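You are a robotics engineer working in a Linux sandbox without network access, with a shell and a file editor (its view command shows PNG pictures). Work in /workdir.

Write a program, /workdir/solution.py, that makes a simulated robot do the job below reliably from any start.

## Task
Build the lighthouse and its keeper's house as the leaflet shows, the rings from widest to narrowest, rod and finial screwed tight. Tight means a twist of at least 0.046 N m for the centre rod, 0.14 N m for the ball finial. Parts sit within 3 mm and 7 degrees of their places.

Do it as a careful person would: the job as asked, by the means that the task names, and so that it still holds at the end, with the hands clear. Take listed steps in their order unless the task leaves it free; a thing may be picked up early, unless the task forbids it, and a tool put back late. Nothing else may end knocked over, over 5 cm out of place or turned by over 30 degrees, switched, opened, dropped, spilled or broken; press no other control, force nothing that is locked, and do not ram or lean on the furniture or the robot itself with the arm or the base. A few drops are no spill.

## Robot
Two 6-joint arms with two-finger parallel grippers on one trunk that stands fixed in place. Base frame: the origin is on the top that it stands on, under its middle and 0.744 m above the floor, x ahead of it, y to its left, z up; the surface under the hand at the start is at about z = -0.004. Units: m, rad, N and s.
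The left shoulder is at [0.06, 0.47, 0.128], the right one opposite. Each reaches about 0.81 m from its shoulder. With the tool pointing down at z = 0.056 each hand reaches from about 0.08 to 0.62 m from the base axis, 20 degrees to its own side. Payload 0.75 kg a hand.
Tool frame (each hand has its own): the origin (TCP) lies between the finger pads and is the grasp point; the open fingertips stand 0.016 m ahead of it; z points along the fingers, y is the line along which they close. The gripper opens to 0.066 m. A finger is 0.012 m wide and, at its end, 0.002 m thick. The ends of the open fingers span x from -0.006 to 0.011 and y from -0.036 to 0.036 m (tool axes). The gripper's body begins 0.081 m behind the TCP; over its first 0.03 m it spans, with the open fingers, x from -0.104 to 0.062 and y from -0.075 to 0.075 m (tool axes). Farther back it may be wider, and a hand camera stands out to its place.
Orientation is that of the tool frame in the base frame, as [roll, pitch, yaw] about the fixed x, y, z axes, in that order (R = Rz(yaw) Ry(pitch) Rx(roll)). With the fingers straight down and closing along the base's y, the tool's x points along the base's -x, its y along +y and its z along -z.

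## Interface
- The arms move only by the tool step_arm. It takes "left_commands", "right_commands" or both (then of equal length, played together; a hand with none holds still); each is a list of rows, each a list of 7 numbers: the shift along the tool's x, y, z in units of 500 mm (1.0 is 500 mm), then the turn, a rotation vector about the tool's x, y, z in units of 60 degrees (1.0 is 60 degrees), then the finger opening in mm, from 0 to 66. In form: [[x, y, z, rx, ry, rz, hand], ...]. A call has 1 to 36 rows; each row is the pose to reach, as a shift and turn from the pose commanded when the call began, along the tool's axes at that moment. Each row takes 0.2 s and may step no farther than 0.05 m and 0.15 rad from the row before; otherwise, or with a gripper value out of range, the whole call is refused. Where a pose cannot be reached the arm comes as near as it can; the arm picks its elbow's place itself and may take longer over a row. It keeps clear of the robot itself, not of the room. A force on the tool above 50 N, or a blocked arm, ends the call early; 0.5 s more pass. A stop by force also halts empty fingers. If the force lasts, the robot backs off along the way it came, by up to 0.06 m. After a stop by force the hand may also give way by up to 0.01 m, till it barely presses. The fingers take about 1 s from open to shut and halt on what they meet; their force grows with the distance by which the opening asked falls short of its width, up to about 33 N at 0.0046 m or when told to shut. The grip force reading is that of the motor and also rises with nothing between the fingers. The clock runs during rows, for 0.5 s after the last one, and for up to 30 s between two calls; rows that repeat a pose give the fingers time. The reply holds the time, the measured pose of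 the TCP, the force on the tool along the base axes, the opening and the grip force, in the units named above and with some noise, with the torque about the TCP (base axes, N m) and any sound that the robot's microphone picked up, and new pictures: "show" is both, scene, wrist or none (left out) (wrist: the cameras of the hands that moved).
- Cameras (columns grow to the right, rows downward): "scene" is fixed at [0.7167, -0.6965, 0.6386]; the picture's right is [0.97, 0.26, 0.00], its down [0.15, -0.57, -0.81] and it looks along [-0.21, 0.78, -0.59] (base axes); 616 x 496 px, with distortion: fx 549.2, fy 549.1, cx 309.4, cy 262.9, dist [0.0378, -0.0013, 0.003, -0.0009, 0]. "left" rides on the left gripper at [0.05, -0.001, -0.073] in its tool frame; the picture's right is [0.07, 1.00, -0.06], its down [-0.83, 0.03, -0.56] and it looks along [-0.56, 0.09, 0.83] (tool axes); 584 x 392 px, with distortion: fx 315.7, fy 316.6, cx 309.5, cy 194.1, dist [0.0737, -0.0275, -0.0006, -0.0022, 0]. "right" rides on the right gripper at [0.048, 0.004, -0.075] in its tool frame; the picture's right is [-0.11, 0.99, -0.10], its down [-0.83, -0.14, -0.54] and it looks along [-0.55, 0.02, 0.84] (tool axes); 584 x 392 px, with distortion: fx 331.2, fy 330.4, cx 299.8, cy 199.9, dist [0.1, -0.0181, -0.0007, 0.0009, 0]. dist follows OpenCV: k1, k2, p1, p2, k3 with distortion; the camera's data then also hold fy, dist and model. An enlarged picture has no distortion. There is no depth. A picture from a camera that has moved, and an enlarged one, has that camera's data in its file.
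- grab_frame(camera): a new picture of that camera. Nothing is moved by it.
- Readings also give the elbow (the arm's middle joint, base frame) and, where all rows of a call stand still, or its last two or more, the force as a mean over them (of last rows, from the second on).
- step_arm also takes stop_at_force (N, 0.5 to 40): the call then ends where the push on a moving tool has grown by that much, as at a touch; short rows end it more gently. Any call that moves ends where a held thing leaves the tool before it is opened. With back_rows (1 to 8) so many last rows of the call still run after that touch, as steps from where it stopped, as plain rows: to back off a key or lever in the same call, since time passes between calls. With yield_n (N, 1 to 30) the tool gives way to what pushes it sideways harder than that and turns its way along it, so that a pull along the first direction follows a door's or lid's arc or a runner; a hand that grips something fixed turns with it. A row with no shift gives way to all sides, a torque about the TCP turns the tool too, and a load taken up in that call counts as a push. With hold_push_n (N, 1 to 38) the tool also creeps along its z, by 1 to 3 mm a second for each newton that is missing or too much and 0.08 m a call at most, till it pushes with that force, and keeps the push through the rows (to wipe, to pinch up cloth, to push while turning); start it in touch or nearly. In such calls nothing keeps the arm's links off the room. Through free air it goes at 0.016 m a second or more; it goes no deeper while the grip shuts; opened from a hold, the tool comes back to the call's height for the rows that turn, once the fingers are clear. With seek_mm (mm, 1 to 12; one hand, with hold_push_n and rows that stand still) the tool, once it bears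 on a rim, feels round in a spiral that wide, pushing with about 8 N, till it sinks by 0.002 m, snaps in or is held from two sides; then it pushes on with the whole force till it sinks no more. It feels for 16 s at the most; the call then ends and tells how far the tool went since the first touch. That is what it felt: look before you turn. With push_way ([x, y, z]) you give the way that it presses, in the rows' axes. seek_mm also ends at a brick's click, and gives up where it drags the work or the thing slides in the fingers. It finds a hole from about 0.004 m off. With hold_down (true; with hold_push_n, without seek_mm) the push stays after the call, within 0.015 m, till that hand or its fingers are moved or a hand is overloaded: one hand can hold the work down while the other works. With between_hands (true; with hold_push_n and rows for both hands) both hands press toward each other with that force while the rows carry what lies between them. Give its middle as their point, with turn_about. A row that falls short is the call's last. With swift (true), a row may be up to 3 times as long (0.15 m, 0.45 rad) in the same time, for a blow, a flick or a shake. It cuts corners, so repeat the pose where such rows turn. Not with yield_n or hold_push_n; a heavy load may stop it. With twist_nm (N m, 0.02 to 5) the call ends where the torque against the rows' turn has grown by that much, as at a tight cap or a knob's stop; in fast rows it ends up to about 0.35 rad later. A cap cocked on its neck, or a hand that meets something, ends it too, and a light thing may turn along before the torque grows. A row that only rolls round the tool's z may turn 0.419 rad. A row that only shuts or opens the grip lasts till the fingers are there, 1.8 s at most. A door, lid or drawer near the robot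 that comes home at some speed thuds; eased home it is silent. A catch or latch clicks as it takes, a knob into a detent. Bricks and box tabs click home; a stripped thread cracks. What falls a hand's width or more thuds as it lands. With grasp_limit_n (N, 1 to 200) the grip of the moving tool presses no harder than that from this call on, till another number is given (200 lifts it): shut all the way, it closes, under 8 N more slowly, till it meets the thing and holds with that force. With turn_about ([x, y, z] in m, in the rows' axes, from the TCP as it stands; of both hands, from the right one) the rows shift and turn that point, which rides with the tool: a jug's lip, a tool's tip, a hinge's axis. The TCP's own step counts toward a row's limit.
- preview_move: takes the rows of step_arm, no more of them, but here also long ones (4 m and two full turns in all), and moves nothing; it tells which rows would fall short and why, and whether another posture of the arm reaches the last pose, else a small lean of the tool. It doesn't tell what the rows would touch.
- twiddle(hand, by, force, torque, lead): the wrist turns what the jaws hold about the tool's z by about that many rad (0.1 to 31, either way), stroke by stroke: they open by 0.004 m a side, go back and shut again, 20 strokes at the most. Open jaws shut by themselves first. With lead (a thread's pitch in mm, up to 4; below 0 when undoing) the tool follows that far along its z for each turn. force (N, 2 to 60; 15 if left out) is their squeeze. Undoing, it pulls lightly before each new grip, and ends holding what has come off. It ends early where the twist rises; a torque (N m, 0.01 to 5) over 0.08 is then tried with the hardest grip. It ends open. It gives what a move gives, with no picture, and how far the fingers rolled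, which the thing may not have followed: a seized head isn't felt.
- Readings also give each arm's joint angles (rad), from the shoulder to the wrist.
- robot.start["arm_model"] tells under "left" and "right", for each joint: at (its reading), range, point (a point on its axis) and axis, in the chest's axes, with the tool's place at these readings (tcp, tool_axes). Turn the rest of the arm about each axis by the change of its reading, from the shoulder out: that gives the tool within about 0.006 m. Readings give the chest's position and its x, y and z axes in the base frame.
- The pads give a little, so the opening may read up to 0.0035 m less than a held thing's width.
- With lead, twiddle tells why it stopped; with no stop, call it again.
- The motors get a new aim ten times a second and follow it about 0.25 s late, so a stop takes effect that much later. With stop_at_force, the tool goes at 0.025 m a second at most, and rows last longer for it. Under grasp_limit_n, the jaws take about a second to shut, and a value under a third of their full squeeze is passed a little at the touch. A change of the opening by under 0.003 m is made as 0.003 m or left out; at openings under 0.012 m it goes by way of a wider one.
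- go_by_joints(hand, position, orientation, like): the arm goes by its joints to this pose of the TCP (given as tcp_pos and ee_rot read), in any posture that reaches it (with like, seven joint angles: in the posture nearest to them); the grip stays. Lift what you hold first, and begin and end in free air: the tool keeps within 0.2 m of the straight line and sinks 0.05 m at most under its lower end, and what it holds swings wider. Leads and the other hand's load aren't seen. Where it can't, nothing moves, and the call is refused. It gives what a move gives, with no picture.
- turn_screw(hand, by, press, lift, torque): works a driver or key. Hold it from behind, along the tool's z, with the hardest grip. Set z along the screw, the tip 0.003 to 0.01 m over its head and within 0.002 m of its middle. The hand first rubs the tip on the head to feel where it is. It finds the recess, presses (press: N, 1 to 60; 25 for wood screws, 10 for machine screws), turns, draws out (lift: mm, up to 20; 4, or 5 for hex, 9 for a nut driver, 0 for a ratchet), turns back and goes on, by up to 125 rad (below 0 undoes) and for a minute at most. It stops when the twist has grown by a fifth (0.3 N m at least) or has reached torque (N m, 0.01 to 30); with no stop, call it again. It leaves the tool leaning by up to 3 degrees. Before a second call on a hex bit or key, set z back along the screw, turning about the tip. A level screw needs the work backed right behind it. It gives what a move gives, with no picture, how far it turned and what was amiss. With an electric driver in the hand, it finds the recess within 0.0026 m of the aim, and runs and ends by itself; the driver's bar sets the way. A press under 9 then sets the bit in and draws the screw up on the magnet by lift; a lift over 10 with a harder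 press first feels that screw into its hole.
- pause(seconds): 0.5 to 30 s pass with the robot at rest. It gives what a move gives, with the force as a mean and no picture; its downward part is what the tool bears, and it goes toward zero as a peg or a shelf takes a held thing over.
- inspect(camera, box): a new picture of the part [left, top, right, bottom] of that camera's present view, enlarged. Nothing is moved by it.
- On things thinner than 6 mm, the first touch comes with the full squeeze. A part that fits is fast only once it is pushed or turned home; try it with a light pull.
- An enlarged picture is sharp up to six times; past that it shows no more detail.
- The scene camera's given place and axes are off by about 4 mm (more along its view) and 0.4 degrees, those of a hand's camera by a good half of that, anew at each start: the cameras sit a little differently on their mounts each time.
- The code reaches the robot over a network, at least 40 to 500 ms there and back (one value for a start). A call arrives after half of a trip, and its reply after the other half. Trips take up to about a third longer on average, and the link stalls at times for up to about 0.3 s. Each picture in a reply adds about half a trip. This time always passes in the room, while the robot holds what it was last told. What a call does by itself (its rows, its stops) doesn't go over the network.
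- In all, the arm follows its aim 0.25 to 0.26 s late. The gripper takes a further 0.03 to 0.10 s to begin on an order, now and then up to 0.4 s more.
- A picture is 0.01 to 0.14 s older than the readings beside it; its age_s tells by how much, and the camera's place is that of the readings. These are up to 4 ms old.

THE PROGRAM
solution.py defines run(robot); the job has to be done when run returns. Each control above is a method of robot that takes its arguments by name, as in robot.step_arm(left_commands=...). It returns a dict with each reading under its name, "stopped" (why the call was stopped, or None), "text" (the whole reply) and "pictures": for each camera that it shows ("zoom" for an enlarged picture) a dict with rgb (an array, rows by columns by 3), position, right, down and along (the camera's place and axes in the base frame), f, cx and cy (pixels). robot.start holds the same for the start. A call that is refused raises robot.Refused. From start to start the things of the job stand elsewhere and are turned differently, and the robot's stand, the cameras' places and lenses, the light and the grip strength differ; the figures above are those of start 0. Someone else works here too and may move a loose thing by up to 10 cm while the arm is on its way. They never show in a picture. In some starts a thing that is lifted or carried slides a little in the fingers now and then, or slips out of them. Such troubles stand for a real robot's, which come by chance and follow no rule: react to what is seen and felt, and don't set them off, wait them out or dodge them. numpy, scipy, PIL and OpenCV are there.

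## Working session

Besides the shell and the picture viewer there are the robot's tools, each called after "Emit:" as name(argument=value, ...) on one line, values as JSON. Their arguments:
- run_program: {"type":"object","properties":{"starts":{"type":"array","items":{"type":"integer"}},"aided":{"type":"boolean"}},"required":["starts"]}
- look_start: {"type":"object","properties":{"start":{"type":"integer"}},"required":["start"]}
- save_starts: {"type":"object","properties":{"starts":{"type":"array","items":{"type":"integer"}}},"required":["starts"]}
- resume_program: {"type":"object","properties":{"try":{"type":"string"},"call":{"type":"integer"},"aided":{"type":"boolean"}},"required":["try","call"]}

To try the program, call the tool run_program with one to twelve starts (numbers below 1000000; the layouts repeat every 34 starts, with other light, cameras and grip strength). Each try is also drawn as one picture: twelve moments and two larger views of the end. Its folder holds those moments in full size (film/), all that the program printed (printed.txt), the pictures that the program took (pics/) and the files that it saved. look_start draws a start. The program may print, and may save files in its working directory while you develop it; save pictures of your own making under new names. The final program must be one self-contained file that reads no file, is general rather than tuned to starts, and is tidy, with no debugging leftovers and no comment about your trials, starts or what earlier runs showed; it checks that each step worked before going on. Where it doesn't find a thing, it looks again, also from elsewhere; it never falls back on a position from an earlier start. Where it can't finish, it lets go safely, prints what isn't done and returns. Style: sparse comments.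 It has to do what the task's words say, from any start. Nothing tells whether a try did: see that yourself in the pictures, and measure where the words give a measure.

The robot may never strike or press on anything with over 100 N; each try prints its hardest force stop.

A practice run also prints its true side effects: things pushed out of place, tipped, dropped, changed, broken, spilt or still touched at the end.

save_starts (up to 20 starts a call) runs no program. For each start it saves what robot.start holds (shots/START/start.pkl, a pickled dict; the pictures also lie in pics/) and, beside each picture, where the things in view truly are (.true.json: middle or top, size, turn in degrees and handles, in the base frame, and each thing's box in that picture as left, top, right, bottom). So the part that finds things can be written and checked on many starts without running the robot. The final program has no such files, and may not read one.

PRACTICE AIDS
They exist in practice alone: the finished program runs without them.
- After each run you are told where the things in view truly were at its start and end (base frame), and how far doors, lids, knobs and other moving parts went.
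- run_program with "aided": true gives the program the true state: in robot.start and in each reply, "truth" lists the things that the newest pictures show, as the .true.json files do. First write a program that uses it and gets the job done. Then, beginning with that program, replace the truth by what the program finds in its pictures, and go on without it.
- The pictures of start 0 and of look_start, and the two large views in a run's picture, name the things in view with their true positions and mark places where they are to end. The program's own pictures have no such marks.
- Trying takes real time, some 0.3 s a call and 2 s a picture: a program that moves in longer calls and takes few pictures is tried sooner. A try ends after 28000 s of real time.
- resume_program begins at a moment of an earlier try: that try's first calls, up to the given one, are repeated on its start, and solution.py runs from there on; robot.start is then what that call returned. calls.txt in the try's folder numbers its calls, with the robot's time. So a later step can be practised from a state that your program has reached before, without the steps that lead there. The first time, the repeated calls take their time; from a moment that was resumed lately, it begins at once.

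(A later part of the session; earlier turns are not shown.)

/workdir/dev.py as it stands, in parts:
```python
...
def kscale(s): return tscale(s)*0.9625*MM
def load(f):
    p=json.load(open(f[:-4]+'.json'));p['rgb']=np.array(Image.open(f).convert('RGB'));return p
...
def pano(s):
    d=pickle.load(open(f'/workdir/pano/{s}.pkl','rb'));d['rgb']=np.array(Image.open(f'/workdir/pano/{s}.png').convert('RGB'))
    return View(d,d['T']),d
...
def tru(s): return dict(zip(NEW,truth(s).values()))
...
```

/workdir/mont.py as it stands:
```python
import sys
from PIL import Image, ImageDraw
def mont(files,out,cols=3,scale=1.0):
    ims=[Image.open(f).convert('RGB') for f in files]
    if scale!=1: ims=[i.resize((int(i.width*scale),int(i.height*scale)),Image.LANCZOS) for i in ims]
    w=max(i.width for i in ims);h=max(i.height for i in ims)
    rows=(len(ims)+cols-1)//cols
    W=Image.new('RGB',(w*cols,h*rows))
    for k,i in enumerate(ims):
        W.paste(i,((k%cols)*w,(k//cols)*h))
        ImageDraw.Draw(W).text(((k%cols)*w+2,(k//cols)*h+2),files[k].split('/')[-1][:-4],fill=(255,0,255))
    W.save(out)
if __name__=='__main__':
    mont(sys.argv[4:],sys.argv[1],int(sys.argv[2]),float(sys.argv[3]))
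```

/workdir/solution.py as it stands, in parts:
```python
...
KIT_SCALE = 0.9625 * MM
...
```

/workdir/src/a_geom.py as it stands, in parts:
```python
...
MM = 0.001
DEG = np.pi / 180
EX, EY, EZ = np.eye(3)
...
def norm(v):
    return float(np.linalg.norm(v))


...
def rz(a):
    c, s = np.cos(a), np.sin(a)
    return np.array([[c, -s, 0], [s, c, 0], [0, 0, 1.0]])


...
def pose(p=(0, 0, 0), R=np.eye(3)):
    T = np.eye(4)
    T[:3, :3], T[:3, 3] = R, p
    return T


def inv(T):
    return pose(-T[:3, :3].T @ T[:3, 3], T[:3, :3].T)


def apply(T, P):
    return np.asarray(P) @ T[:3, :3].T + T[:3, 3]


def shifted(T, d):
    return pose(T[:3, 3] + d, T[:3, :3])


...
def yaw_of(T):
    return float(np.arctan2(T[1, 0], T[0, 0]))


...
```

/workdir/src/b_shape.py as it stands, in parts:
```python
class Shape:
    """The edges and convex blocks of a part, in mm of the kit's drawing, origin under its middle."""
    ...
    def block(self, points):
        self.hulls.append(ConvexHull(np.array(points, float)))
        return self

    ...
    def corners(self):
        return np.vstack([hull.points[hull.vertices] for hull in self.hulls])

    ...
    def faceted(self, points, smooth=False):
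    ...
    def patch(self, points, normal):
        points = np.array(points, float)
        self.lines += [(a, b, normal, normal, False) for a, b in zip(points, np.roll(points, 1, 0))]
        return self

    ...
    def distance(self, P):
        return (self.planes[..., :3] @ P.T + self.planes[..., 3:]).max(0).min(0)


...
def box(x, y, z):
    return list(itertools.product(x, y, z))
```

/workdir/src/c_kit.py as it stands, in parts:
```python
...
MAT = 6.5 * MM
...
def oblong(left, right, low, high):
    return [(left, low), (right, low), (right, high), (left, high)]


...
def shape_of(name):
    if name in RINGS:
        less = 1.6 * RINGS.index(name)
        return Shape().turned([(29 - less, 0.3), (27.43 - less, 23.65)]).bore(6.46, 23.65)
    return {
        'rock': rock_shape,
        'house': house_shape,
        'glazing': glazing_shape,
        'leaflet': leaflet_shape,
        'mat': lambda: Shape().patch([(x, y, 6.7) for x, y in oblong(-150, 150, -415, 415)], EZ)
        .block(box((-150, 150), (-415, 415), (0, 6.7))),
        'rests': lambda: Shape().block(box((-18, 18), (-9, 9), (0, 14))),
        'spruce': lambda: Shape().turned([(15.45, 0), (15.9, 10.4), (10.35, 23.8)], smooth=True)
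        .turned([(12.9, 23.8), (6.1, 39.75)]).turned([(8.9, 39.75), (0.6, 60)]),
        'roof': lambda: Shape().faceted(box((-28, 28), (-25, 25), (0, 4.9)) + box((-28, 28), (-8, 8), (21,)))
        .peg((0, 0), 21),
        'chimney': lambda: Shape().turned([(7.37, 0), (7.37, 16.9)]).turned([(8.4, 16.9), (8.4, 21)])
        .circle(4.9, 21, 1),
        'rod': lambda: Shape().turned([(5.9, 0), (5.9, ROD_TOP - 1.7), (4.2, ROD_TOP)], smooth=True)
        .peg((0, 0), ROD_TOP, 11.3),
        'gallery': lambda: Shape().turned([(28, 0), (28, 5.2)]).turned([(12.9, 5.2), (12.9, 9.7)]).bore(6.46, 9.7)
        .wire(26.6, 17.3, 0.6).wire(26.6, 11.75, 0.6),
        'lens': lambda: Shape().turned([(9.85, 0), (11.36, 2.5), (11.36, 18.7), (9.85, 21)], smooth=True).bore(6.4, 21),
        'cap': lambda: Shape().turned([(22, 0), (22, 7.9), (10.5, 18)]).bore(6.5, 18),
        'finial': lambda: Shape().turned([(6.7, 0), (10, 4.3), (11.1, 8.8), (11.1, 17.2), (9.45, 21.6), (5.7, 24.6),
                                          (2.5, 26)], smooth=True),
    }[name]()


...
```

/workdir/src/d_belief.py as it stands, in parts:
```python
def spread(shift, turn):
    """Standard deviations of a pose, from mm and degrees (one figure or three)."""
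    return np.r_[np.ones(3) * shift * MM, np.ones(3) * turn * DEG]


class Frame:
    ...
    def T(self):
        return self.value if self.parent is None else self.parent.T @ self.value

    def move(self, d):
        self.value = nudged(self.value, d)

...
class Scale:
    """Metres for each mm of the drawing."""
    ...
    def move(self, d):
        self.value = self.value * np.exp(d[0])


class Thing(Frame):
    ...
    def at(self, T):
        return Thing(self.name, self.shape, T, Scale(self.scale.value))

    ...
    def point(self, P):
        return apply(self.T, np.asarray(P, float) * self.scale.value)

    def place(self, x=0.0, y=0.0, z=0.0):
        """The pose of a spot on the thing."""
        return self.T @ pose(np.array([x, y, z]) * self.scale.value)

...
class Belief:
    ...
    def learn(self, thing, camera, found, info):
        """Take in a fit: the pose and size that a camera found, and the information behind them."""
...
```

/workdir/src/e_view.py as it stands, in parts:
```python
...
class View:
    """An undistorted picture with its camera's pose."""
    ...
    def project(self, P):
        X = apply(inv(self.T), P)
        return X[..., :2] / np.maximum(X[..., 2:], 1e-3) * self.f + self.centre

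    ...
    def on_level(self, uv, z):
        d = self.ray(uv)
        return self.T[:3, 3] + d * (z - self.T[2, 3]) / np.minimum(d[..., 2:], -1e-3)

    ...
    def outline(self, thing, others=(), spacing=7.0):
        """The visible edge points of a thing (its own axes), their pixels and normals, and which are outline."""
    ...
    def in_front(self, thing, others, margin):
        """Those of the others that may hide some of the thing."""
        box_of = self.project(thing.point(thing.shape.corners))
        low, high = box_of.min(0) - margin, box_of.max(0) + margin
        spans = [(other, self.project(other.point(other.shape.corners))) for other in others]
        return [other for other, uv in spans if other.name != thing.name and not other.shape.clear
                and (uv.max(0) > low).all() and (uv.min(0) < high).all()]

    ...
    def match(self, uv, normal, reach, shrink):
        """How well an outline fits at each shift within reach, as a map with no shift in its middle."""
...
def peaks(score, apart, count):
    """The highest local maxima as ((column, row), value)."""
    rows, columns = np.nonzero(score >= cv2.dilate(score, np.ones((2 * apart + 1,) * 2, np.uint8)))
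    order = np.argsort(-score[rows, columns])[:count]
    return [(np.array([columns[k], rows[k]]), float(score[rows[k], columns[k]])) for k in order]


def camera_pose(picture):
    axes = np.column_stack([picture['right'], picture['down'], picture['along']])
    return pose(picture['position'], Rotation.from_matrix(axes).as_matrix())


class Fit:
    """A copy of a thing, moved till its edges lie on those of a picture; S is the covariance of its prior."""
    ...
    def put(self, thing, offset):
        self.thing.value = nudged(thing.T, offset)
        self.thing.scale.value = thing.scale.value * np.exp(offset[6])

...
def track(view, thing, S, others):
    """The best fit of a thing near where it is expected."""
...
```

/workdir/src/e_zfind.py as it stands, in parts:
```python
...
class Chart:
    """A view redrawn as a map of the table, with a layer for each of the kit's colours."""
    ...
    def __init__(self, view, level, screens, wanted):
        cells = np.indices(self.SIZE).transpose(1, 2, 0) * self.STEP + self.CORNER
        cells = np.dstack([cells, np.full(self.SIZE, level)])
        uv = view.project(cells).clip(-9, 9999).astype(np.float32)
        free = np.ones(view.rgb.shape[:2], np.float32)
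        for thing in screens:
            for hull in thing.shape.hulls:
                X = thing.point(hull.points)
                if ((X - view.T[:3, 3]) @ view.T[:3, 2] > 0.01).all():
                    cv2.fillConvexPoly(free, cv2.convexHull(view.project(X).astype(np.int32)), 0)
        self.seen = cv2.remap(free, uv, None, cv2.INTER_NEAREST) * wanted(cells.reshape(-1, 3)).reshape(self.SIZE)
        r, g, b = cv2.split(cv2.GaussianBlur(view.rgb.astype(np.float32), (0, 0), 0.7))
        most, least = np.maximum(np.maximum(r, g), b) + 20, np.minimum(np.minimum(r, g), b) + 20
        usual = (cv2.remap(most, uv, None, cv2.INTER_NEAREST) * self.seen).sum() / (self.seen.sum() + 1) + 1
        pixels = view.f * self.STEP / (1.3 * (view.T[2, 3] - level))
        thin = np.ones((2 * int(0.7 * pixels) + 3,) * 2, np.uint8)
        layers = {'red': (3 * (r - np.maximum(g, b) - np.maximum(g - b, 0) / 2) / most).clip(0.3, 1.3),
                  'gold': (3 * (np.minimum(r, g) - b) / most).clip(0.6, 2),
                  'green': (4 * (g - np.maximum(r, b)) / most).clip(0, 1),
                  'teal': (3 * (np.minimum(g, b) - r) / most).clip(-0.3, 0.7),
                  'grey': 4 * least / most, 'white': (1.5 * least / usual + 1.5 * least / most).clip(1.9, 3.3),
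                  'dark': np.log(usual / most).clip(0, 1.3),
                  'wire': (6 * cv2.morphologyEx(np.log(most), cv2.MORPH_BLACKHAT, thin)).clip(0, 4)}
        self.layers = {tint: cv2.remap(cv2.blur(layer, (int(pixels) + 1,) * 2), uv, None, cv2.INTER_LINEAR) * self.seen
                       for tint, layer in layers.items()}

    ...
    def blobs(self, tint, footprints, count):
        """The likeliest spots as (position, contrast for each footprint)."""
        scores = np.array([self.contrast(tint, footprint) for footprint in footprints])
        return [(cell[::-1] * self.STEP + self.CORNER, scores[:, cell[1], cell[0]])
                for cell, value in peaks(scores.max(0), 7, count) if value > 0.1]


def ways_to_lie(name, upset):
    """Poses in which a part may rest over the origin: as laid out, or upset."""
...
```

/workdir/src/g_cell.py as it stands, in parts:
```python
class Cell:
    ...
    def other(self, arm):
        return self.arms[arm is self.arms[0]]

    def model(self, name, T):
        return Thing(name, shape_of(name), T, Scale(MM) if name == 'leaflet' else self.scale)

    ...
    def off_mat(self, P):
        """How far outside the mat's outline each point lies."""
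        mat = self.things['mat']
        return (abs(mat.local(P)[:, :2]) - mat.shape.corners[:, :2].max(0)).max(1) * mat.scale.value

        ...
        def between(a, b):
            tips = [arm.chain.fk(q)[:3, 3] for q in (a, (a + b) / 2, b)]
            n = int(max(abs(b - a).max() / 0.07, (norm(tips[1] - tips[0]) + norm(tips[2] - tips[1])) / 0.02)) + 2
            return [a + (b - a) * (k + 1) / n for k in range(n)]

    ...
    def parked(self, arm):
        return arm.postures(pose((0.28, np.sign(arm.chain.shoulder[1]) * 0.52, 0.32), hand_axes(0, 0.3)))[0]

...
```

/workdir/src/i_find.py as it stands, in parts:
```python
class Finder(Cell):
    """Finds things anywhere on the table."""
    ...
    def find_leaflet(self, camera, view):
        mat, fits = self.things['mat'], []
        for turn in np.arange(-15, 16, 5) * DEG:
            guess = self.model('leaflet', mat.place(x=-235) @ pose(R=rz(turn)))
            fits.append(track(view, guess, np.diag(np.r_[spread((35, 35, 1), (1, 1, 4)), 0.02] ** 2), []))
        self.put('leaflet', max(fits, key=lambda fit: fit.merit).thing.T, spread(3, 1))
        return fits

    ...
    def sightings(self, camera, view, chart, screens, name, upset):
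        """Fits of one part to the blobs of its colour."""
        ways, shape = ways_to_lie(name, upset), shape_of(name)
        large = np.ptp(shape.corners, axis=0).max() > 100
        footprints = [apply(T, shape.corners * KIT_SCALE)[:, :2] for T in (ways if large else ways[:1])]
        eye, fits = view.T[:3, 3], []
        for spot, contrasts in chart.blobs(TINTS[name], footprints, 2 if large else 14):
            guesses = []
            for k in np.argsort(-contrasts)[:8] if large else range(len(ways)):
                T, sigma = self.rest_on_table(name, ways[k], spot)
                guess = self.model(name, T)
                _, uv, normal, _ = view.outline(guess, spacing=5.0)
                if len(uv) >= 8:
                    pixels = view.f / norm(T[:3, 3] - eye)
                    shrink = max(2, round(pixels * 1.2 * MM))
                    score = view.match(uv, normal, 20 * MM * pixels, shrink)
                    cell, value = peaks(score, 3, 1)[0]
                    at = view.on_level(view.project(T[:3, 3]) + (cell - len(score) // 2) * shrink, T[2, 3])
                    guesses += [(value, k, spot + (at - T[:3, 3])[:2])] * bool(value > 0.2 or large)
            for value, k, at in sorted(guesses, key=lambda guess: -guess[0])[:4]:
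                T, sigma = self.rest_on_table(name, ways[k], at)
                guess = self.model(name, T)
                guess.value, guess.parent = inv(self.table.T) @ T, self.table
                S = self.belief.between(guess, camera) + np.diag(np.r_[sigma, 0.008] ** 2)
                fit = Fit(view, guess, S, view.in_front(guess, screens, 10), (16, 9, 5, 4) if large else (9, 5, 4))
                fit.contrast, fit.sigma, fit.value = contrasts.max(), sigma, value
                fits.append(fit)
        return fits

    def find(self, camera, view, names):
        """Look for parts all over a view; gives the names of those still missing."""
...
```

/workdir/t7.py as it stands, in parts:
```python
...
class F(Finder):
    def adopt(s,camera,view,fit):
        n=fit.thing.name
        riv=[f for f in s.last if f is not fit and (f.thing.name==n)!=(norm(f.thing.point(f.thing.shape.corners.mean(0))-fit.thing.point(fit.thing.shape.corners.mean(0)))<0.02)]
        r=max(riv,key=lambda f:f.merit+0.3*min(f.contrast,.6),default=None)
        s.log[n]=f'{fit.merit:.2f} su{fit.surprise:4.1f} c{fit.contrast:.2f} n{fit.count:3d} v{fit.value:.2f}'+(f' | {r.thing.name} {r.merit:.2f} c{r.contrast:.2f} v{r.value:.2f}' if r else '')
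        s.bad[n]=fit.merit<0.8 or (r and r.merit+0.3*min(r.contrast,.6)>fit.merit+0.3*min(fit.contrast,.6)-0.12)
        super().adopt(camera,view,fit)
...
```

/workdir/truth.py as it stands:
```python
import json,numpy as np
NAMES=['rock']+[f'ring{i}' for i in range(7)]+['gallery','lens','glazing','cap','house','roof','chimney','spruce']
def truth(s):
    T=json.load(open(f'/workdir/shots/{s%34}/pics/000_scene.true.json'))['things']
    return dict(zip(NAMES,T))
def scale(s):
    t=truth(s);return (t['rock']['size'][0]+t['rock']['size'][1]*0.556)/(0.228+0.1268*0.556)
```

View /workdir/v/a.png

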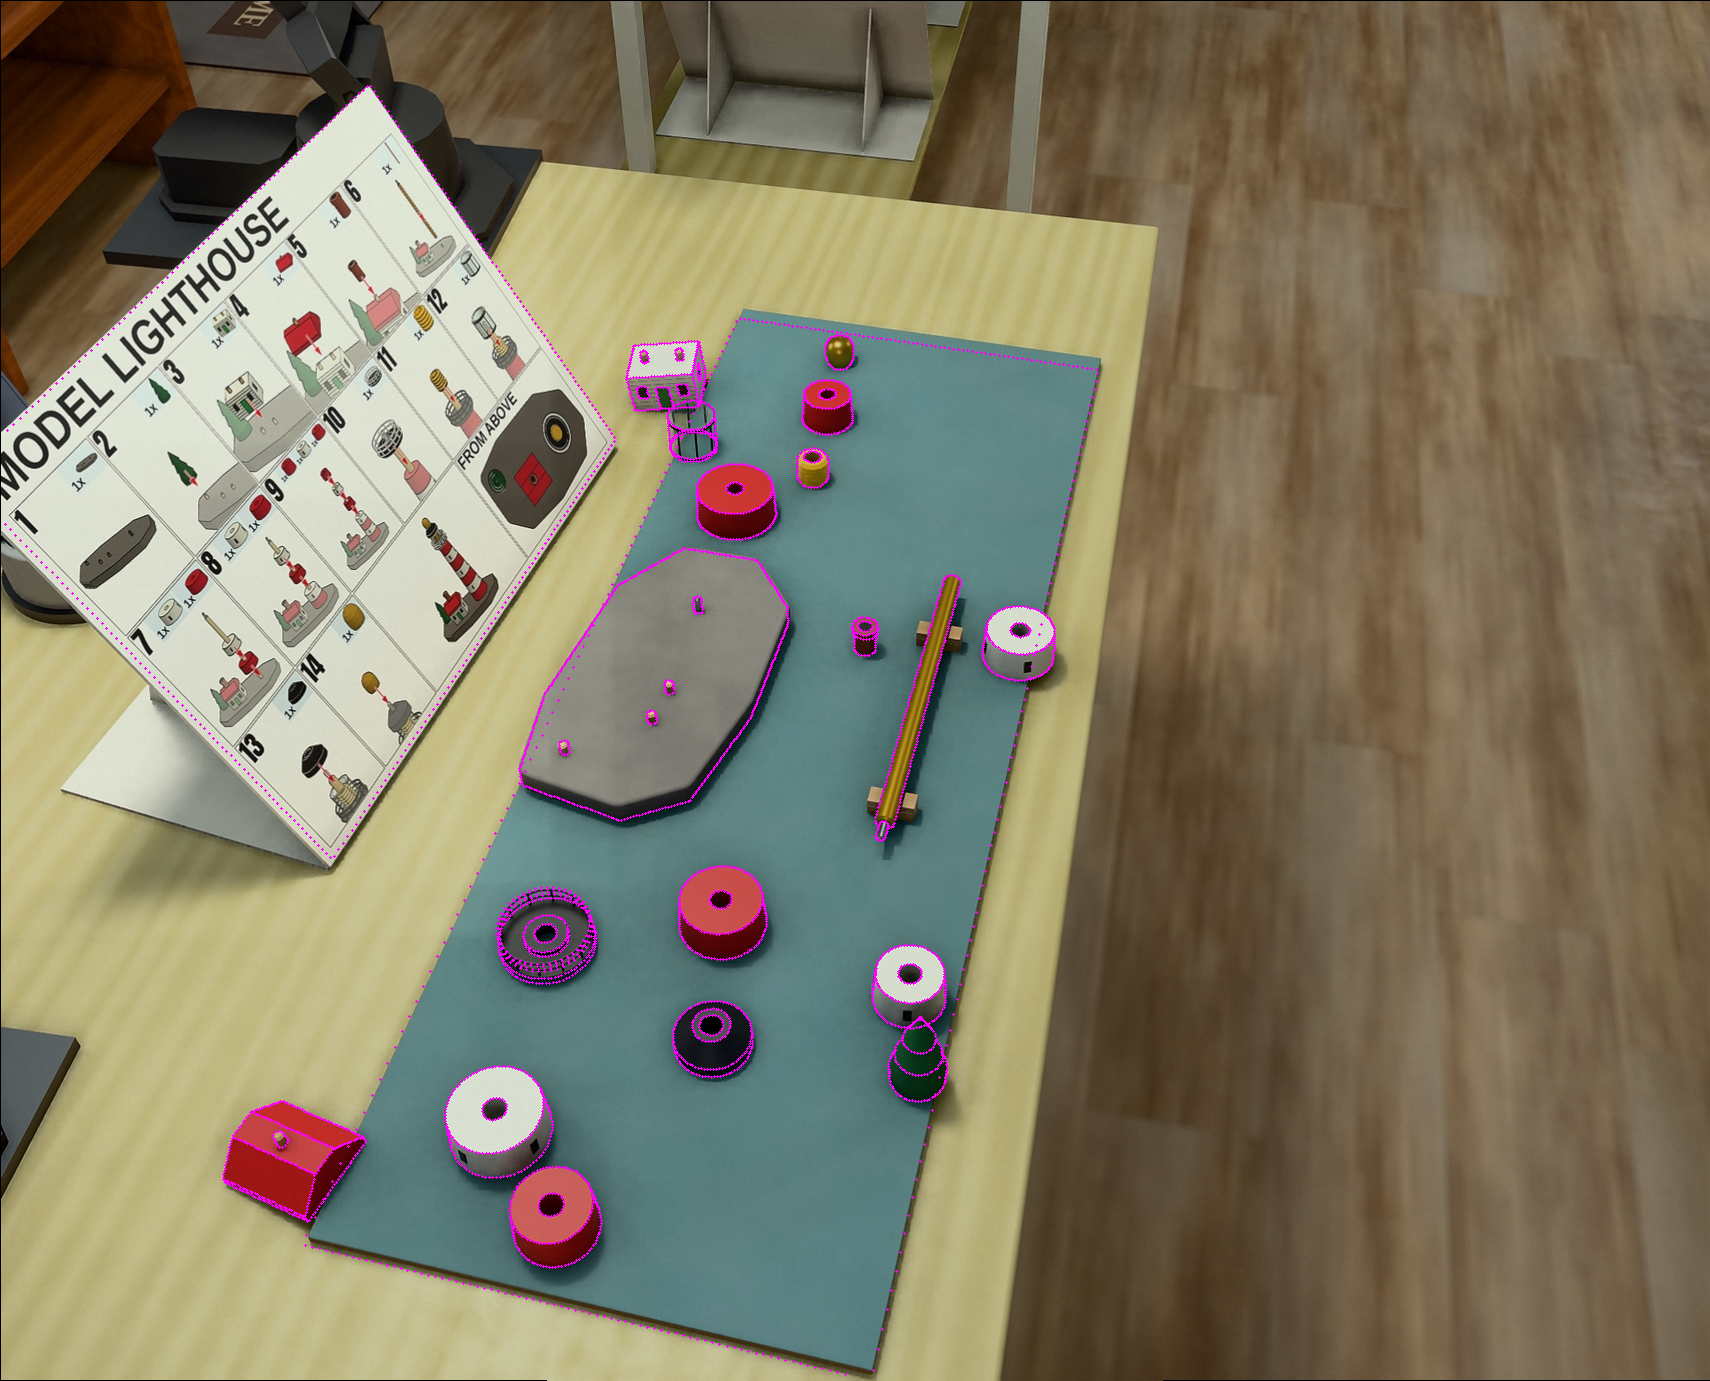

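```bash
cd /workdir; python3 - <<'E'
p='src/c_kit.py';s=open(p).read()
s=s.replace("""Shape().patch([(x, y, 6.7) for x, y in oblong(-150, 150, -415, 415)], EZ)
        .block(box((-150, 150), (-415, 415), (0, 6.7))),""","""Shape().faceted(box((-150, 150), (-415, 415), (0, 6.7))),""")
open(p,'w').write(s)
E
cat > t8.py <<'E'
from dev import *
import types
for s in map(int,sys.argv[1:]):
    v,d=pano(s);c=Finder(types.SimpleNamespace(start=d['start']))
    for a in c.arms: a.q=c.parked(a);a.move(0)
    def show(): print(s,[(tuple(f.thing.T[:2,3].round(3).tolist()),round(yaw_of(f.thing.T)/DEG),round(f.merit,2),round(float(f.contrast),2),round(f.value,2)) for f in sorted(c.last,key=lambda f:-f.merit)[:3]])
    c.find(c.scene,v,['mat']);show();print('  scale',c.scale.value/kscale(s),'table',c.table.T[2,3]+MAT-tru(s)['rock']['foot_top_z'][0])
    fs=c.find_leaflet(c.scene,v);print('  leaf',[round(f.merit,2) for f in fs],max(fs,key=lambda f:f.merit).thing.scale.value)
    c.find(c.scene,v,['rock']);show();print('  ',tru(s)['rock']['centre'],tru(s)['rock']['yaw'],'  scale',c.scale.value/kscale(s))
E
python3 t8.py 76 80 72
```

```text
76 [((0.54, 0.078), 4, 0.84, 0.68, 0.43), ((0.539, 0.079), 5, 0.8, 0.68, 0.73), ((0.538, 0.078), 5, 0.8, 0.68, 0.43)]
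  scale 1.0136054979525861 table -0.0029296614814680096
  leaf [0.21, 0.18, 0.3, 0.87, 0.88, 0.34, 0.24] 0.0010032880353044783
76 [((0.677, 0.057), 94, 0.34, 0.91, 0.28), ((0.677, 0.067), 95, 0.3, 0.91, 0.33), ((0.679, 0.062), -85, 0.29, 0.91, 0.31)]
   [0.48, 0.091, 0.017] 110.0   scale 1.0136054979525861
80 [((0.495, 0.069), 13, 0.87, 0.65, 0.55), ((0.495, 0.069), 13, 0.87, 0.65, 0.71), ((0.495, 0.068), 13, 0.85, 0.65, 0.37)]
  scale 1.0089545598974243 table 0.0007478833949234815
  leaf [0.24, 0.73, 0.82, 0.88, 0.52, 0.23, 0.25] 0.0010090635896881956
80 [((0.374, -0.101), 119, 0.27, 0.55, 0.22), ((0.623, 0.115), 99, 0.25, 0.85, 0.31), ((0.618, 0.144), -76, 0.23, 0.85, 0.31)]
   [0.451, 0.069, 0.014] 115.0   scale 1.0089545598974243
72 [((0.516, -0.055), -4, 0.66, 0.64, 0.59), ((0.517, -0.059), -5, 0.51, 0.64, 0.41), ((0.517, -0.027), -4, 0.49, 0.65, 0.41)]
  scale 0.9919939334927911 table 0.005003751783492605
  leaf [0.31, 0.57, 0.98, 0.63, 0.31, 0.26, 0.27] 0.0010077441366482154
72 [((0.436, -0.048), 79, 0.9, 0.77, 0.57), ((0.436, -0.049), 79, 0.9, 0.77, 0.44), ((0.434, -0.043), 78, 0.65, 0.77, 0.4)]
   [0.429, -0.05, 0.012] 79.0   scale 1.0017588708173775
```

```bash
cd /workdir; sed -i "s|'grey': 4 \* least / most,|'grey': (5 * least / most).clip(3.6, 4.6),|" src/e_zfind.py; sed -i "s|2 if large else 14|4 if large else 14|" src/i_find.py
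cat > t8.py <<'E'
from dev import *
for s in range(34):
    p=load(f'shots/{s}/pics/000_scene.png');K=np.array([[p['f'],0,p['cx']],[0,p.get('fy',p['f']),p['cy']],[0,0,1]])
    p['rgb']=cv2.undistort(p['rgb'],K,np.array(p['dist']));v=View(p,camera_pose(p))
    z=tru(s)['rock']['foot_top_z'][0]
    g=np.indices((800,1400)).transpose(1,2,0)*MM+(0.1,-0.7);uv=v.project(np.dstack([g,np.full(g.shape[:2],z)])).astype(np.float32)
    im=cv2.remap(v.rgb,uv,None,cv2.INTER_LINEAR).astype(float);t=(np.minimum(im[...,1],im[...,2])-im[...,0])/(im.max(2)+20)
    m=cv2.morphologyEx((t>0.0).astype(np.uint8),cv2.MORPH_OPEN,np.ones((15,15)))
    n,l,st,_=cv2.connectedComponentsWithStats(m);P=np.argwhere(l==1+st[1:,4].argmax()).astype(np.float32)
    r=cv2.minAreaRect(P);w,h=sorted(r[1]);k=kscale(s)/MM
    print(s,'k %.3f'%k,'mm %.0f x %.0f'%(w,h),'design %.0f x %.0f'%(w/k,h/k),end=' | ' if s%2==0 else '\n')
E
python3 t8.py
```

```text
0 k 0.938 mm 281 x 789 design 299 x 841 | 1 k 0.946 mm 285 x 801 design 301 x 846
2 k 0.938 mm 279 x 780 design 298 x 832 | 3 k 0.946 mm 279 x 791 design 295 x 835
4 k 0.983 mm 326 x 830 design 331 x 845 | 5 k 1.001 mm 297 x 833 design 297 x 832
6 k 0.963 mm 293 x 812 design 304 x 843 | 7 k 0.991 mm 306 x 840 design 309 x 848
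8 k 0.955 mm 285 x 802 design 299 x 840 | 9 k 0.996 mm 298 x 530 design 299 x 532
10 k 0.979 mm 292 x 846 design 298 x 864 | 11 k 0.946 mm 300 x 796 design 317 x 841
12 k 0.950 mm 292 x 817 design 307 x 860 | 13 k 0.941 mm 334 x 805 design 355 x 855
14 k 0.928 mm 277 x 772 design 298 x 832 | 15 k 0.941 mm 282 x 789 design 300 x 838
16 k 0.950 mm 298 x 790 design 314 x 832 | 17 k 0.928 mm 277 x 786 design 298 x 847
18 k 0.979 mm 288 x 809 design 295 x 826 | 19 k 0.966 mm 292 x 800 design 302 x 828
20 k 0.946 mm 281 x 788 design 297 x 833 | 21 k 0.966 mm 287 x 799 design 297 x 828
22 k 0.988 mm 299 x 841 design 302 x 852 | 23 k 0.963 mm 285 x 806 design 296 x 837
24 k 1.001 mm 297 x 836 design 297 x 836 | 25 k 0.966 mm 308 x 815 design 319 x 844
26 k 0.983 mm 295 x 824 design 301 x 839 | 27 k 0.976 mm 291 x 828 design 298 x 849
28 k 0.925 mm 277 x 769 design 299 x 831 | 29 k 0.963 mm 285 x 803 design 296 x 834
30 k 0.996 mm 302 x 855 design 303 x 859 | 31 k 0.971 mm 290 x 817 design 299 x 841
32 k 0.984 mm 300 x 839 design 304 x 852 | 33 k 0.988 mm 291 x 826 design 294 x 836
```

```bash
cd /workdir; cat > t8.py <<'E'
from dev import *
import types
for s in (69,72,76,77,80,90):
    v,d=pano(s);c=Finder(types.SimpleNamespace(start=d['start']))
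    for a in c.arms: a.q=c.parked(a);a.move(0)
    c.find(c.scene,v,['mat']);v.T=c.scene.T;m=c.things['mat'];o=[]
    for L in (415,418,420,423):
        t=Thing('mat',Shape().faceted(box((-150,150),(-L,L),(0,6.5))),m.T,Scale(kscale(s)))
        f=max((Fit(v,t.at(t.place(y=y)),np.diag(np.r_[spread(10,0.6),0.001]**2),[],(16,9,5,4)) for y in(-6,0,6)),key=lambda f:f.merit);o.append('%d: %.2f %.1f'%(L,f.share,f.surprise))
    print(s,o)
E
python3 t8.py
```

```text
69 ['415: 0.86 0.6', '418: 0.88 0.5', '420: 0.88 1.3', '423: 0.87 4.0']
72 ['415: 0.92 3.5', '418: 0.92 1.6', '420: 0.92 1.7', '423: 0.84 0.7']
76 ['415: 0.82 1.5', '418: 0.80 0.4', '420: 0.77 0.3', '423: 0.83 0.7']
77 ['415: 0.93 5.2', '418: 0.94 3.3', '420: 0.94 3.1', '423: 0.94 4.4']
80 ['415: 0.94 0.8', '418: 0.95 0.3', '420: 0.95 0.6', '423: 0.94 2.1']
90 ['415: 0.71 7.5', '418: 0.82 4.0', '420: 0.82 2.7', '423: 0.80 0.7']
```

```bash
cd /workdir; sed -i "s|(-415, 415), (0, 6.7)|(-419, 419), (0, 6.5)|" src/c_kit.py; sed -i "s|(16, 9, 5, 4) if large else|(28, 16, 9, 5, 4) if large else|" src/i_find.py; python3 t7.py 76 77 72 > /tmp/a.txt & python3 t7.py 80 90 69; wait; cat /tmp/a.txt; python3 mont.py v/a.png 2 0.58 v/p77.png v/p76.png v/p80.png v/p90.png
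```

```text
80 missing [] t 11.7 scale 1.001
  rock     0.86 su 2.5 c0.38 n203 v0.49 | rock 0.30 c0.38 v0.43 [-2. -4.  0.] tilt 0
  rod      1.00 su 0.4 c0.78 n123 v0.78 | rod 0.90 c0.78 v0.67  tilt 89
  ring 2   0.97 su 0.1 c0.82 n 74 v0.85 | ring 2 0.88 c0.69 v0.56 [-2. -3.  1.] tilt 0
  ring 4   0.95 su 0.0 c0.75 n 62 v0.81 | ring 2 0.88 c0.69 v0.56 [-0. -2.  2.] tilt 0
90 missing [] t 11.4 scale 0.996
  mat      0.63 su 4.2 c0.62 n459 v0.50 | mat 0.49 c0.58 v0.27  tilt 0
  rock     0.70 su 5.5 c0.87 n210 v0.42 | rock 0.26 c0.87 v0.40 [ 5. -6. -3.] tilt 0
  rod      0.90 su 1.8 c0.68 n132 v0.70 | rod 0.89 c0.68 v0.71  tilt 88
69 missing [] t 11.3 scale 1.008
  rock     0.92 su 2.0 c0.81 n180 v0.62 | rock 0.31 c0.81 v0.44 [12.  4. -1.] tilt 0
  rod      0.98 su 0.4 c0.99 n111 v0.79 | rod 0.90 c0.99 v0.73  tilt 90
76 missing [] t 11.5 scale 1.011
  mat      0.77 su 0.1 c0.68 n417 v0.64 | mat 0.48 c0.47 v0.31  tilt 0
  rock     0.87 su 3.2 c0.48 n178 v0.53 | rock 0.36 c0.34 v0.26 [ 4.  3. -3.] tilt 0
  lens     1.00 su 0.1 c0.95 n 36 v0.89 | finial 0.91 c0.95 v0.81 [ 5.  6. -3.] tilt 0
  ring 1   1.00 su 0.3 c0.92 n 79 v0.91 | ring 1 0.98 c0.81 v0.53 [ 3.  4. -3.] tilt 0
  ring 3   0.99 su 0.3 c0.76 n 58 v0.83 | ring 1 0.98 c0.81 v0.53 [ 2. -1. -4.] tilt 0
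  rod      0.98 su 0.8 c0.92 n121 v0.67 | rod 0.88 c0.92 v0.70  tilt 89
  finial   0.96 su 0.1 c1.00 n 24 v0.87 | finial 0.91 c0.95 v0.81  tilt 1
  chimney  0.61 su 0.7 c0.68 n 36 v0.34 | chimney 0.57 c0.69 v0.34 [ 310. -423.   -8.] tilt 1
77 missing [] t 11.6 scale 0.994
  rock     0.95 su 3.7 c0.88 n194 v0.59 | rock 0.27 c0.88 v0.43 [ 7. 15.  3.] tilt 0
  rod      1.00 su 0.2 c0.96 n117 v0.81 | rod 0.90 c0.96 v0.75  tilt 89
  finial   0.85 su 2.8 c1.02 n 16 v0.66 | finial 0.85 c0.71 v0.79  tilt 14
  gallery  0.80 su 0.5 c0.96 n136 v0.60 | glazing 0.56 c0.64 v0.39 [ 8. 18. -1.] tilt 1
  chimney  0.59 su 4.3 c0.66 n 34 v0.38 | chimney 0.58 c0.67 v0.37 [ 302. -654.   -2.] tilt 4
72 missing [] t 11.5 scale 0.996
  rock     0.92 su 1.6 c0.84 n210 v0.61 | rock 0.25 c0.84 v0.39 [ 6. -5.  4.] tilt 0
  rod      0.99 su 0.2 c0.85 n128 v0.72 | rod 0.94 c0.85 v0.65  tilt 91
```

View /workdir/v/a.png

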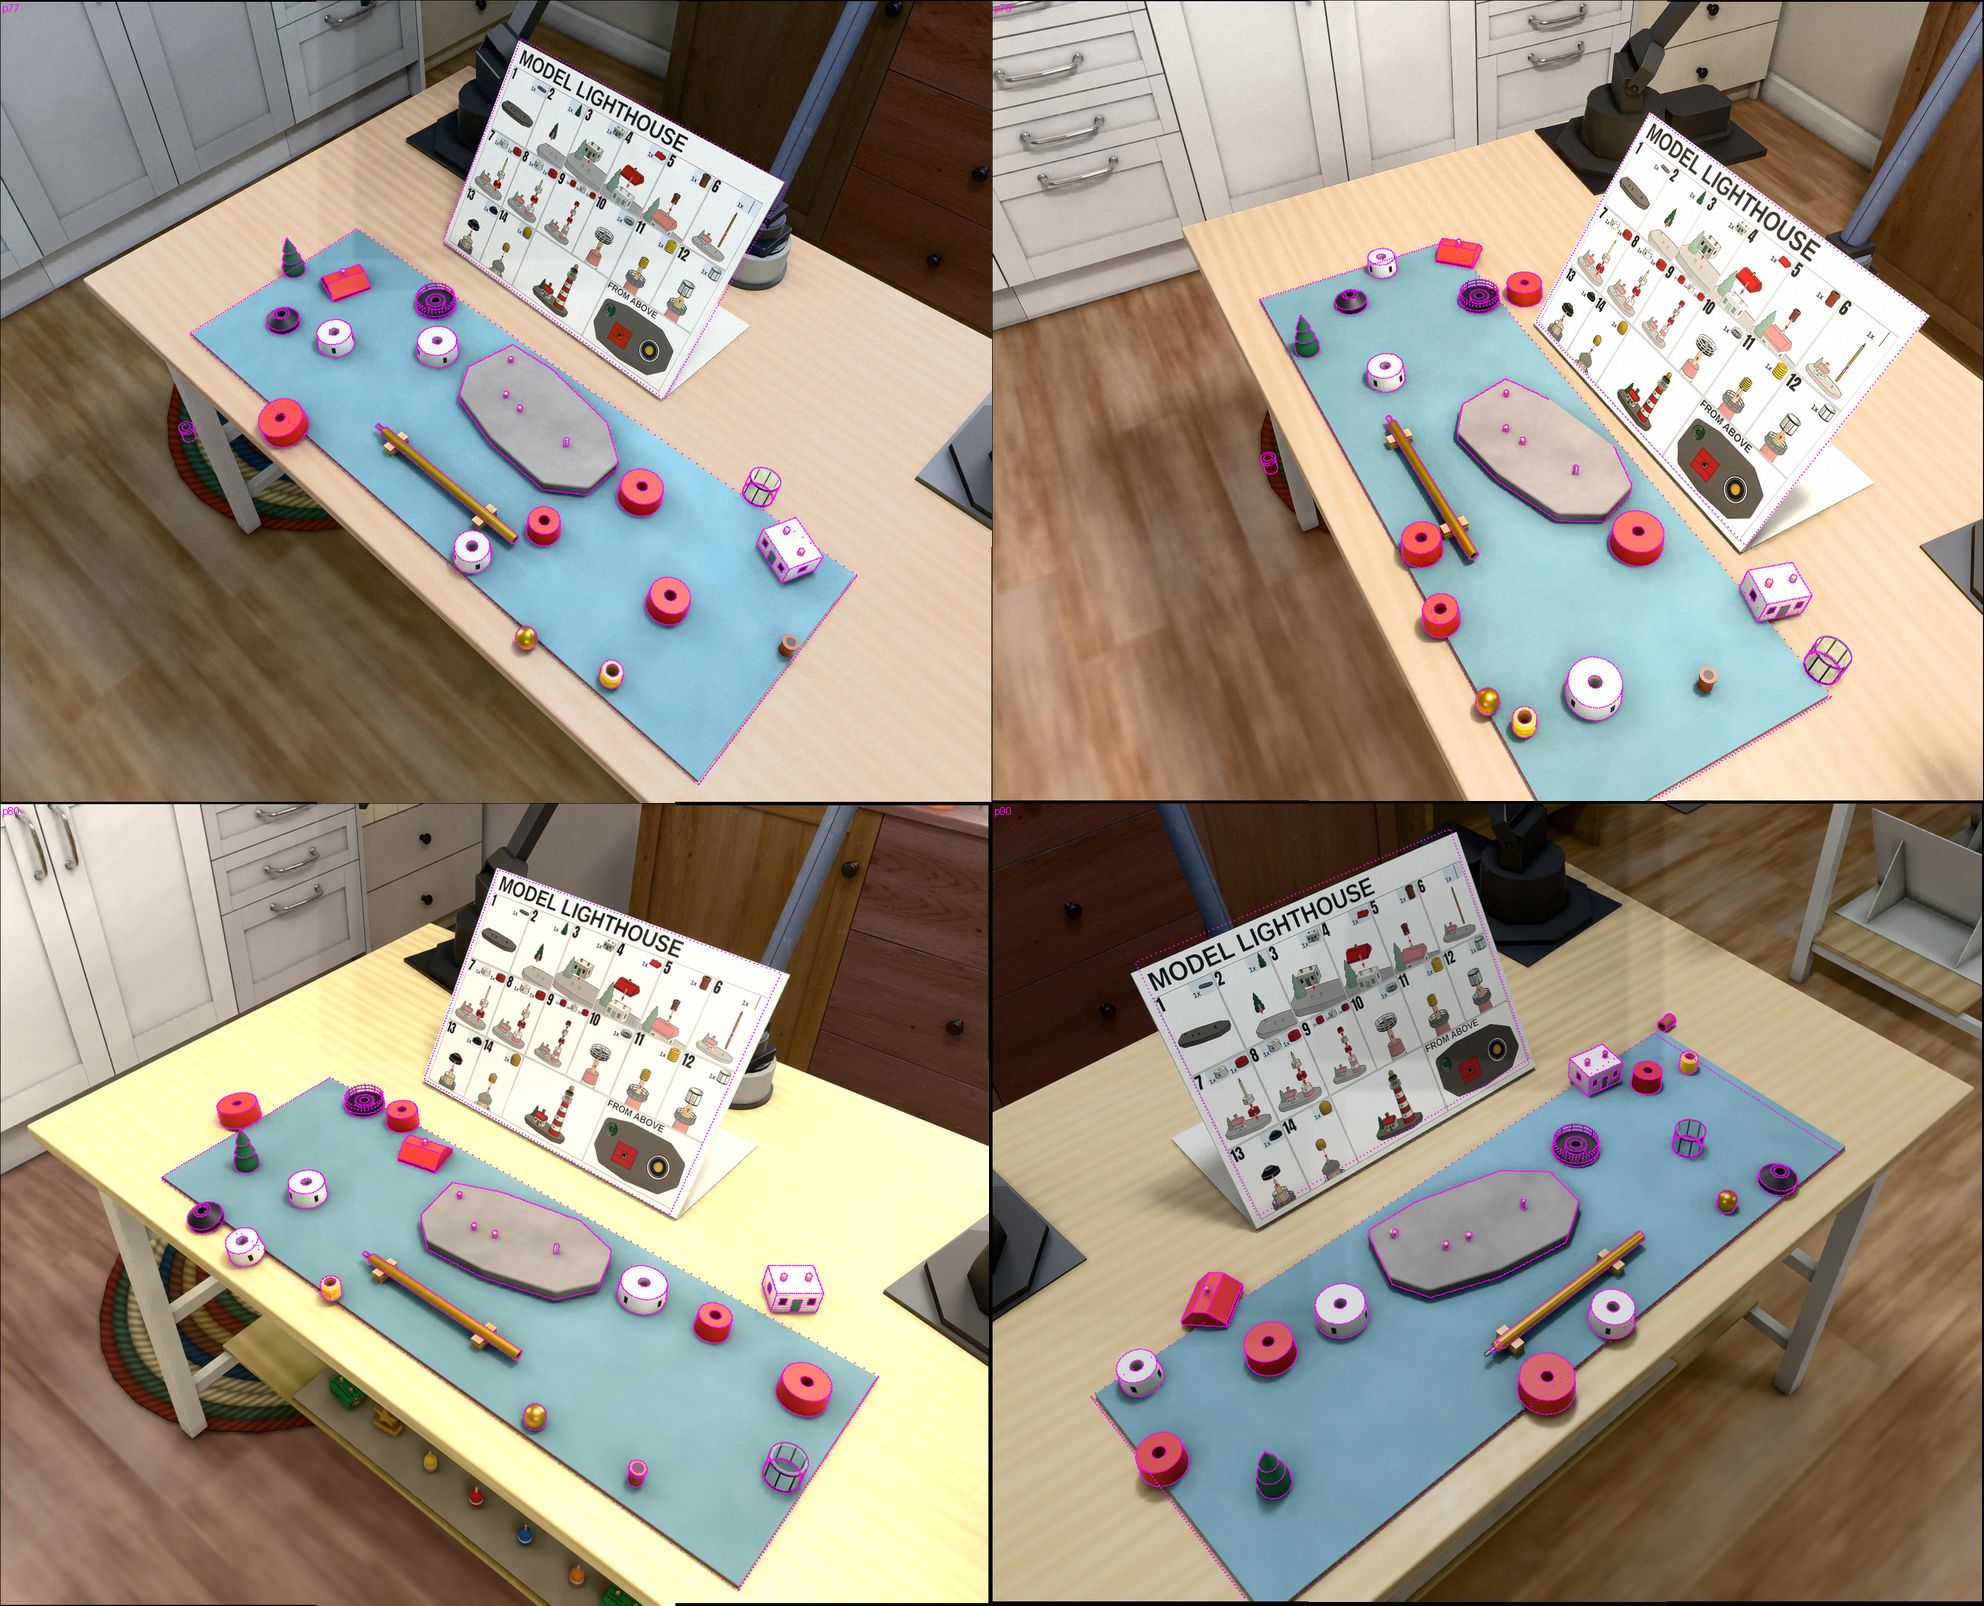

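```bash
cd /workdir; cat > src/i_find.py <<'E'


class Finder(Cell):
    """Finds things anywhere on the table."""

    def survey(self, view, names):
        self.find(self.scene, view, ['mat'])
        self.find(self.scene, view, ['rock'])
        self.find_leaflet(self.scene, view)
        return self.find(self.scene, view, names)

    def find_leaflet(self, camera, view):
        view.T, mat = camera.T, self.things['mat']
        S = np.diag(np.r_[spread((35, 35, 1), (1, 1, 4)), 0.02] ** 2)
        fits = [track(view, self.model('leaflet', mat.place(x=-235) @ pose(R=rz(turn))), S, [])
                for turn in np.arange(-15, 16, 3) * DEG]
        self.put('leaflet', max(fits, key=lambda fit: fit.merit).thing.T, spread(3, 1))
        return fits

    def laid(self, name, way, spot):
        """A model that rests over a spot, and how unsure its pose is."""
        if name == 'mat':
            z, sigma = 0, spread((8, 8, 0.1), (0.05, 0.05, 1.5))
        elif name == 'rock':
            z, sigma = MAT, spread((8, 8, 0.3), (0.1, 0.1, 5))
        else:
            radius = np.ptp(shape_of(name).corners @ way[:2, :3].T, axis=0).max() / 2 * KIT_SCALE
            outside = self.off_mat(np.r_[spot, 0][None])[0]
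            z, sigma = MAT * (outside < 0), spread((6, 6, 0.7), (1.5, 1.5, 6))
            if -6 * MM < outside < radius + 6 * MM:
                z, sigma = 0.6 * MAT, spread((6, 6, 2.5), (9, 9, 6))
        thing = self.model(name, shifted(way, np.r_[spot, z]))
        thing.parent = self.table
        return thing, sigma

    def sightings(self, camera, view, chart, screens, name, upset, count):
        """Fits of one part to the blobs of its colour."""
        ways, shape = ways_to_lie(name, upset), shape_of(name)
        large = np.ptp(shape.corners, axis=0).max() > 100
        footprints = [apply(T, shape.corners * KIT_SCALE)[:, :2] for T in (ways if large else ways[:1])]
        fits = []
        for spot, contrasts in chart.blobs(TINTS[name], footprints, count // 6 if large else count):
            guesses = []
            for k in np.argsort(-contrasts)[:6] if large else range(len(ways)):
                guess = self.laid(name, ways[k], spot)[0]
                _, uv, normal, _ = view.outline(guess, spacing=5.0)
                if len(uv) >= 8:
                    origin = guess.T[:3, 3]
                    pixels = view.f / norm(origin - view.T[:3, 3])
                    shrink = max(2, round(pixels * 1.2 * MM))
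                    score = view.match(uv, normal, 20 * MM * pixels, shrink)
                    for cell, value in peaks(score, 2, 3 if large else 1):
                        at = view.on_level(view.project(origin) + (cell - len(score) // 2) * shrink, origin[2])
                        guesses.append((value, k, spot + (at - origin)[:2]))
            for value, k, at in sorted(guesses, key=lambda guess: -guess[0])[:10 if large else 4]:
                if value > 0.2:
                    guess, sigma = self.laid(name, ways[k], at)
                    S = self.belief.between(guess, camera) + np.diag(np.r_[sigma, 0.008] ** 2)
                    fit = Fit(view, guess, S, view.in_front(guess, screens, 10), (20, 9, 5, 4) if large else (9, 5, 4))
                    fit.contrast, fit.sigma, fit.value = contrasts.max(), sigma, value
                    fit.rank = fit.merit + min(fit.contrast - 0.35, 0) + 0.5 * min(fit.count / len(uv) - 0.5, 0)
                    fits.append(fit)
        return fits

    def find(self, camera, view, names):
        """Look for parts all over a view, the plain ones first; gives the names of those still missing."""
        names = list(names)
        for count, upsets, least in ((12, [False], 0.8), (30, [False], 0.8), (24, [False, True], 0.66)):
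            view.T = camera.T
            screens = [thing for thing in self.screens(camera) if thing.name not in names + ['mat']]
            if names == ['mat']:
                chart = Chart(view, self.table.T[2, 3] + MAT, screens, lambda P: P[:, 0] > 0)
            else:
                chart = Chart(view, self.table.T[2, 3] + 0.018, screens, lambda P: self.off_mat(P) < 0.16)
            fits = [fit for name in names for upset in upsets
                    for fit in self.sightings(camera, view, chart, screens, name, upset, count)]
            self.last = fits
            for fit in sorted(fits, key=lambda fit: -fit.rank):
                thing = fit.thing
                middle = thing.point(thing.shape.corners.mean(0))[None]
                taken = any(other.distance(middle)[0] < 2 * MM for other in self.things.values()
                            if other.name not in names + ['mat'] and not other.name.startswith('rest'))
                if thing.name in names and fit.rank > least and not taken:
                    names.remove(thing.name)
                    self.adopt(camera, view, fit)
            if not names:
                break
        return names

    def adopt(self, camera, view, fit):
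        found, since = fit.thing, camera.T @ inv(view.T)
        thing = self.put(found.name, since @ fit.prior, fit.sigma)
        self.belief.learn(thing, camera, found.at(since @ found.T), fit.info)
E
python3 - <<'E'
p='t7.py';s=open(p).read()
s=s.replace("key=lambda f:f.merit+0.3*min(f.contrast,.6)","key=lambda f:f.rank").replace("r.merit+0.3*min(r.contrast,.6)>fit.merit+0.3*min(fit.contrast,.6)-0.12","r.rank>fit.rank-0.1").replace("{fit.merit:.2f}","{fit.rank:.2f}").replace("{r.merit:.2f}","{r.rank:.2f} n{r.count} su{r.surprise:.1f}")
open(p,'w').write(s)
E
python3 t7.py 76 77 72 > /tmp/a.txt & python3 t7.py 80 90 69; wait; cat /tmp/a.txt
```

```text
80 missing [] t 13.8 scale 1.002
  rock     0.87 su 2.7 c0.38 n203 v0.49 | rock 0.44 n184 su0.2 c0.35 v0.24 [-3. -4.  0.] tilt 0
  ring 2   0.99 su 0.1 c0.82 n 74 v0.85 | ring 2 0.91 n68 su3.6 c0.69 v0.56 [-3. -3.  1.] tilt 0
  ring 4   0.95 su 0.0 c0.76 n 62 v0.81 | ring 2 0.91 n68 su3.6 c0.69 v0.56 [-1. -2.  2.] tilt 0
76 missing [] t 11.3 scale 1.010
  rock     0.89 su 1.4 c0.48 n178 v0.53 | rock 0.51 n171 su0.6 c0.46 v0.21 [ 9.  3. -2.] tilt 0
  rod      0.98 su 0.8 c0.92 n121 v0.66 | rod 0.89 n126 su0.2 c0.92 v0.74  tilt 89
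77 missing [] t 15.8 scale 0.992
  mat      0.80 su 4.6 c0.64 n450 v0.25 | mat 0.56 n355 su1.6 c0.63 v0.34  tilt 0
  rock     0.95 su 3.7 c0.88 n194 v0.59 | rock 0.40 n174 su1.8 c0.54 v0.25 [ 6. 18.  3.] tilt 0
  lens     1.00 su 0.2 c0.74 n 34 v0.89 | finial 0.90 n21 su0.4 c0.74 v0.80 [ 5. 14.  4.] tilt 0
  finial   0.83 su 2.7 c1.02 n 20 v0.64 | finial 0.90 n21 su0.4 c0.74 v0.80  tilt 13
72 missing [] t 11.1 scale 0.995
  rock     0.90 su 5.3 c0.84 n208 v0.61 | rock 0.39 n207 su0.6 c0.63 v0.23 [ 4. -5.  2.] tilt 0
  rod      0.99 su 0.2 c0.84 n128 v0.71 | rod 0.94 n119 su2.8 c0.84 v0.68  tilt 90Traceback (most recent call last):
  File "/workdir/t7.py", line 15, in <module>
    t0=time.time();miss=c.survey(v,ALL);print(s,'missing',miss,'t %.1f'%(time.time()-t0),'scale %.3f'%(c.scale.value/kscale(s)))
                        ~~~~~~~~^^^^^^^
  File "/workdir/src/i_find.py", line 8, in survey
    self.find(self.scene, view, ['rock'])
    ~~~~~~~~~^^^^^^^^^^^^^^^^^^^^^^^^^^^^
  File "/workdir/src/i_find.py", line 74, in find
    chart = Chart(view, self.table.T[2, 3] + 0.018, screens, lambda P: self.off_mat(P) < 0.16)
  File "/workdir/src/e_zfind.py", line 22, in __init__
    self.seen = cv2.remap(free, uv, None, cv2.INTER_NEAREST) * wanted(cells.reshape(-1, 3)).reshape(self.SIZE)
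                                                               ~~~~~~^^^^^^^^^^^^^^^^^^^^^^
  File "/workdir/src/i_find.py", line 74, in <lambda>
    chart = Chart(view, self.table.T[2, 3] + 0.018, screens, lambda P: self.off_mat(P) < 0.16)
                                                                       ~~~~~~~~~~~~^^^
  File "/workdir/src/g_cell.py", line 30, in off_mat
    mat = self.things['mat']
          ~~~~~~~~~~~^^^^^^^
KeyError: 'mat'
```

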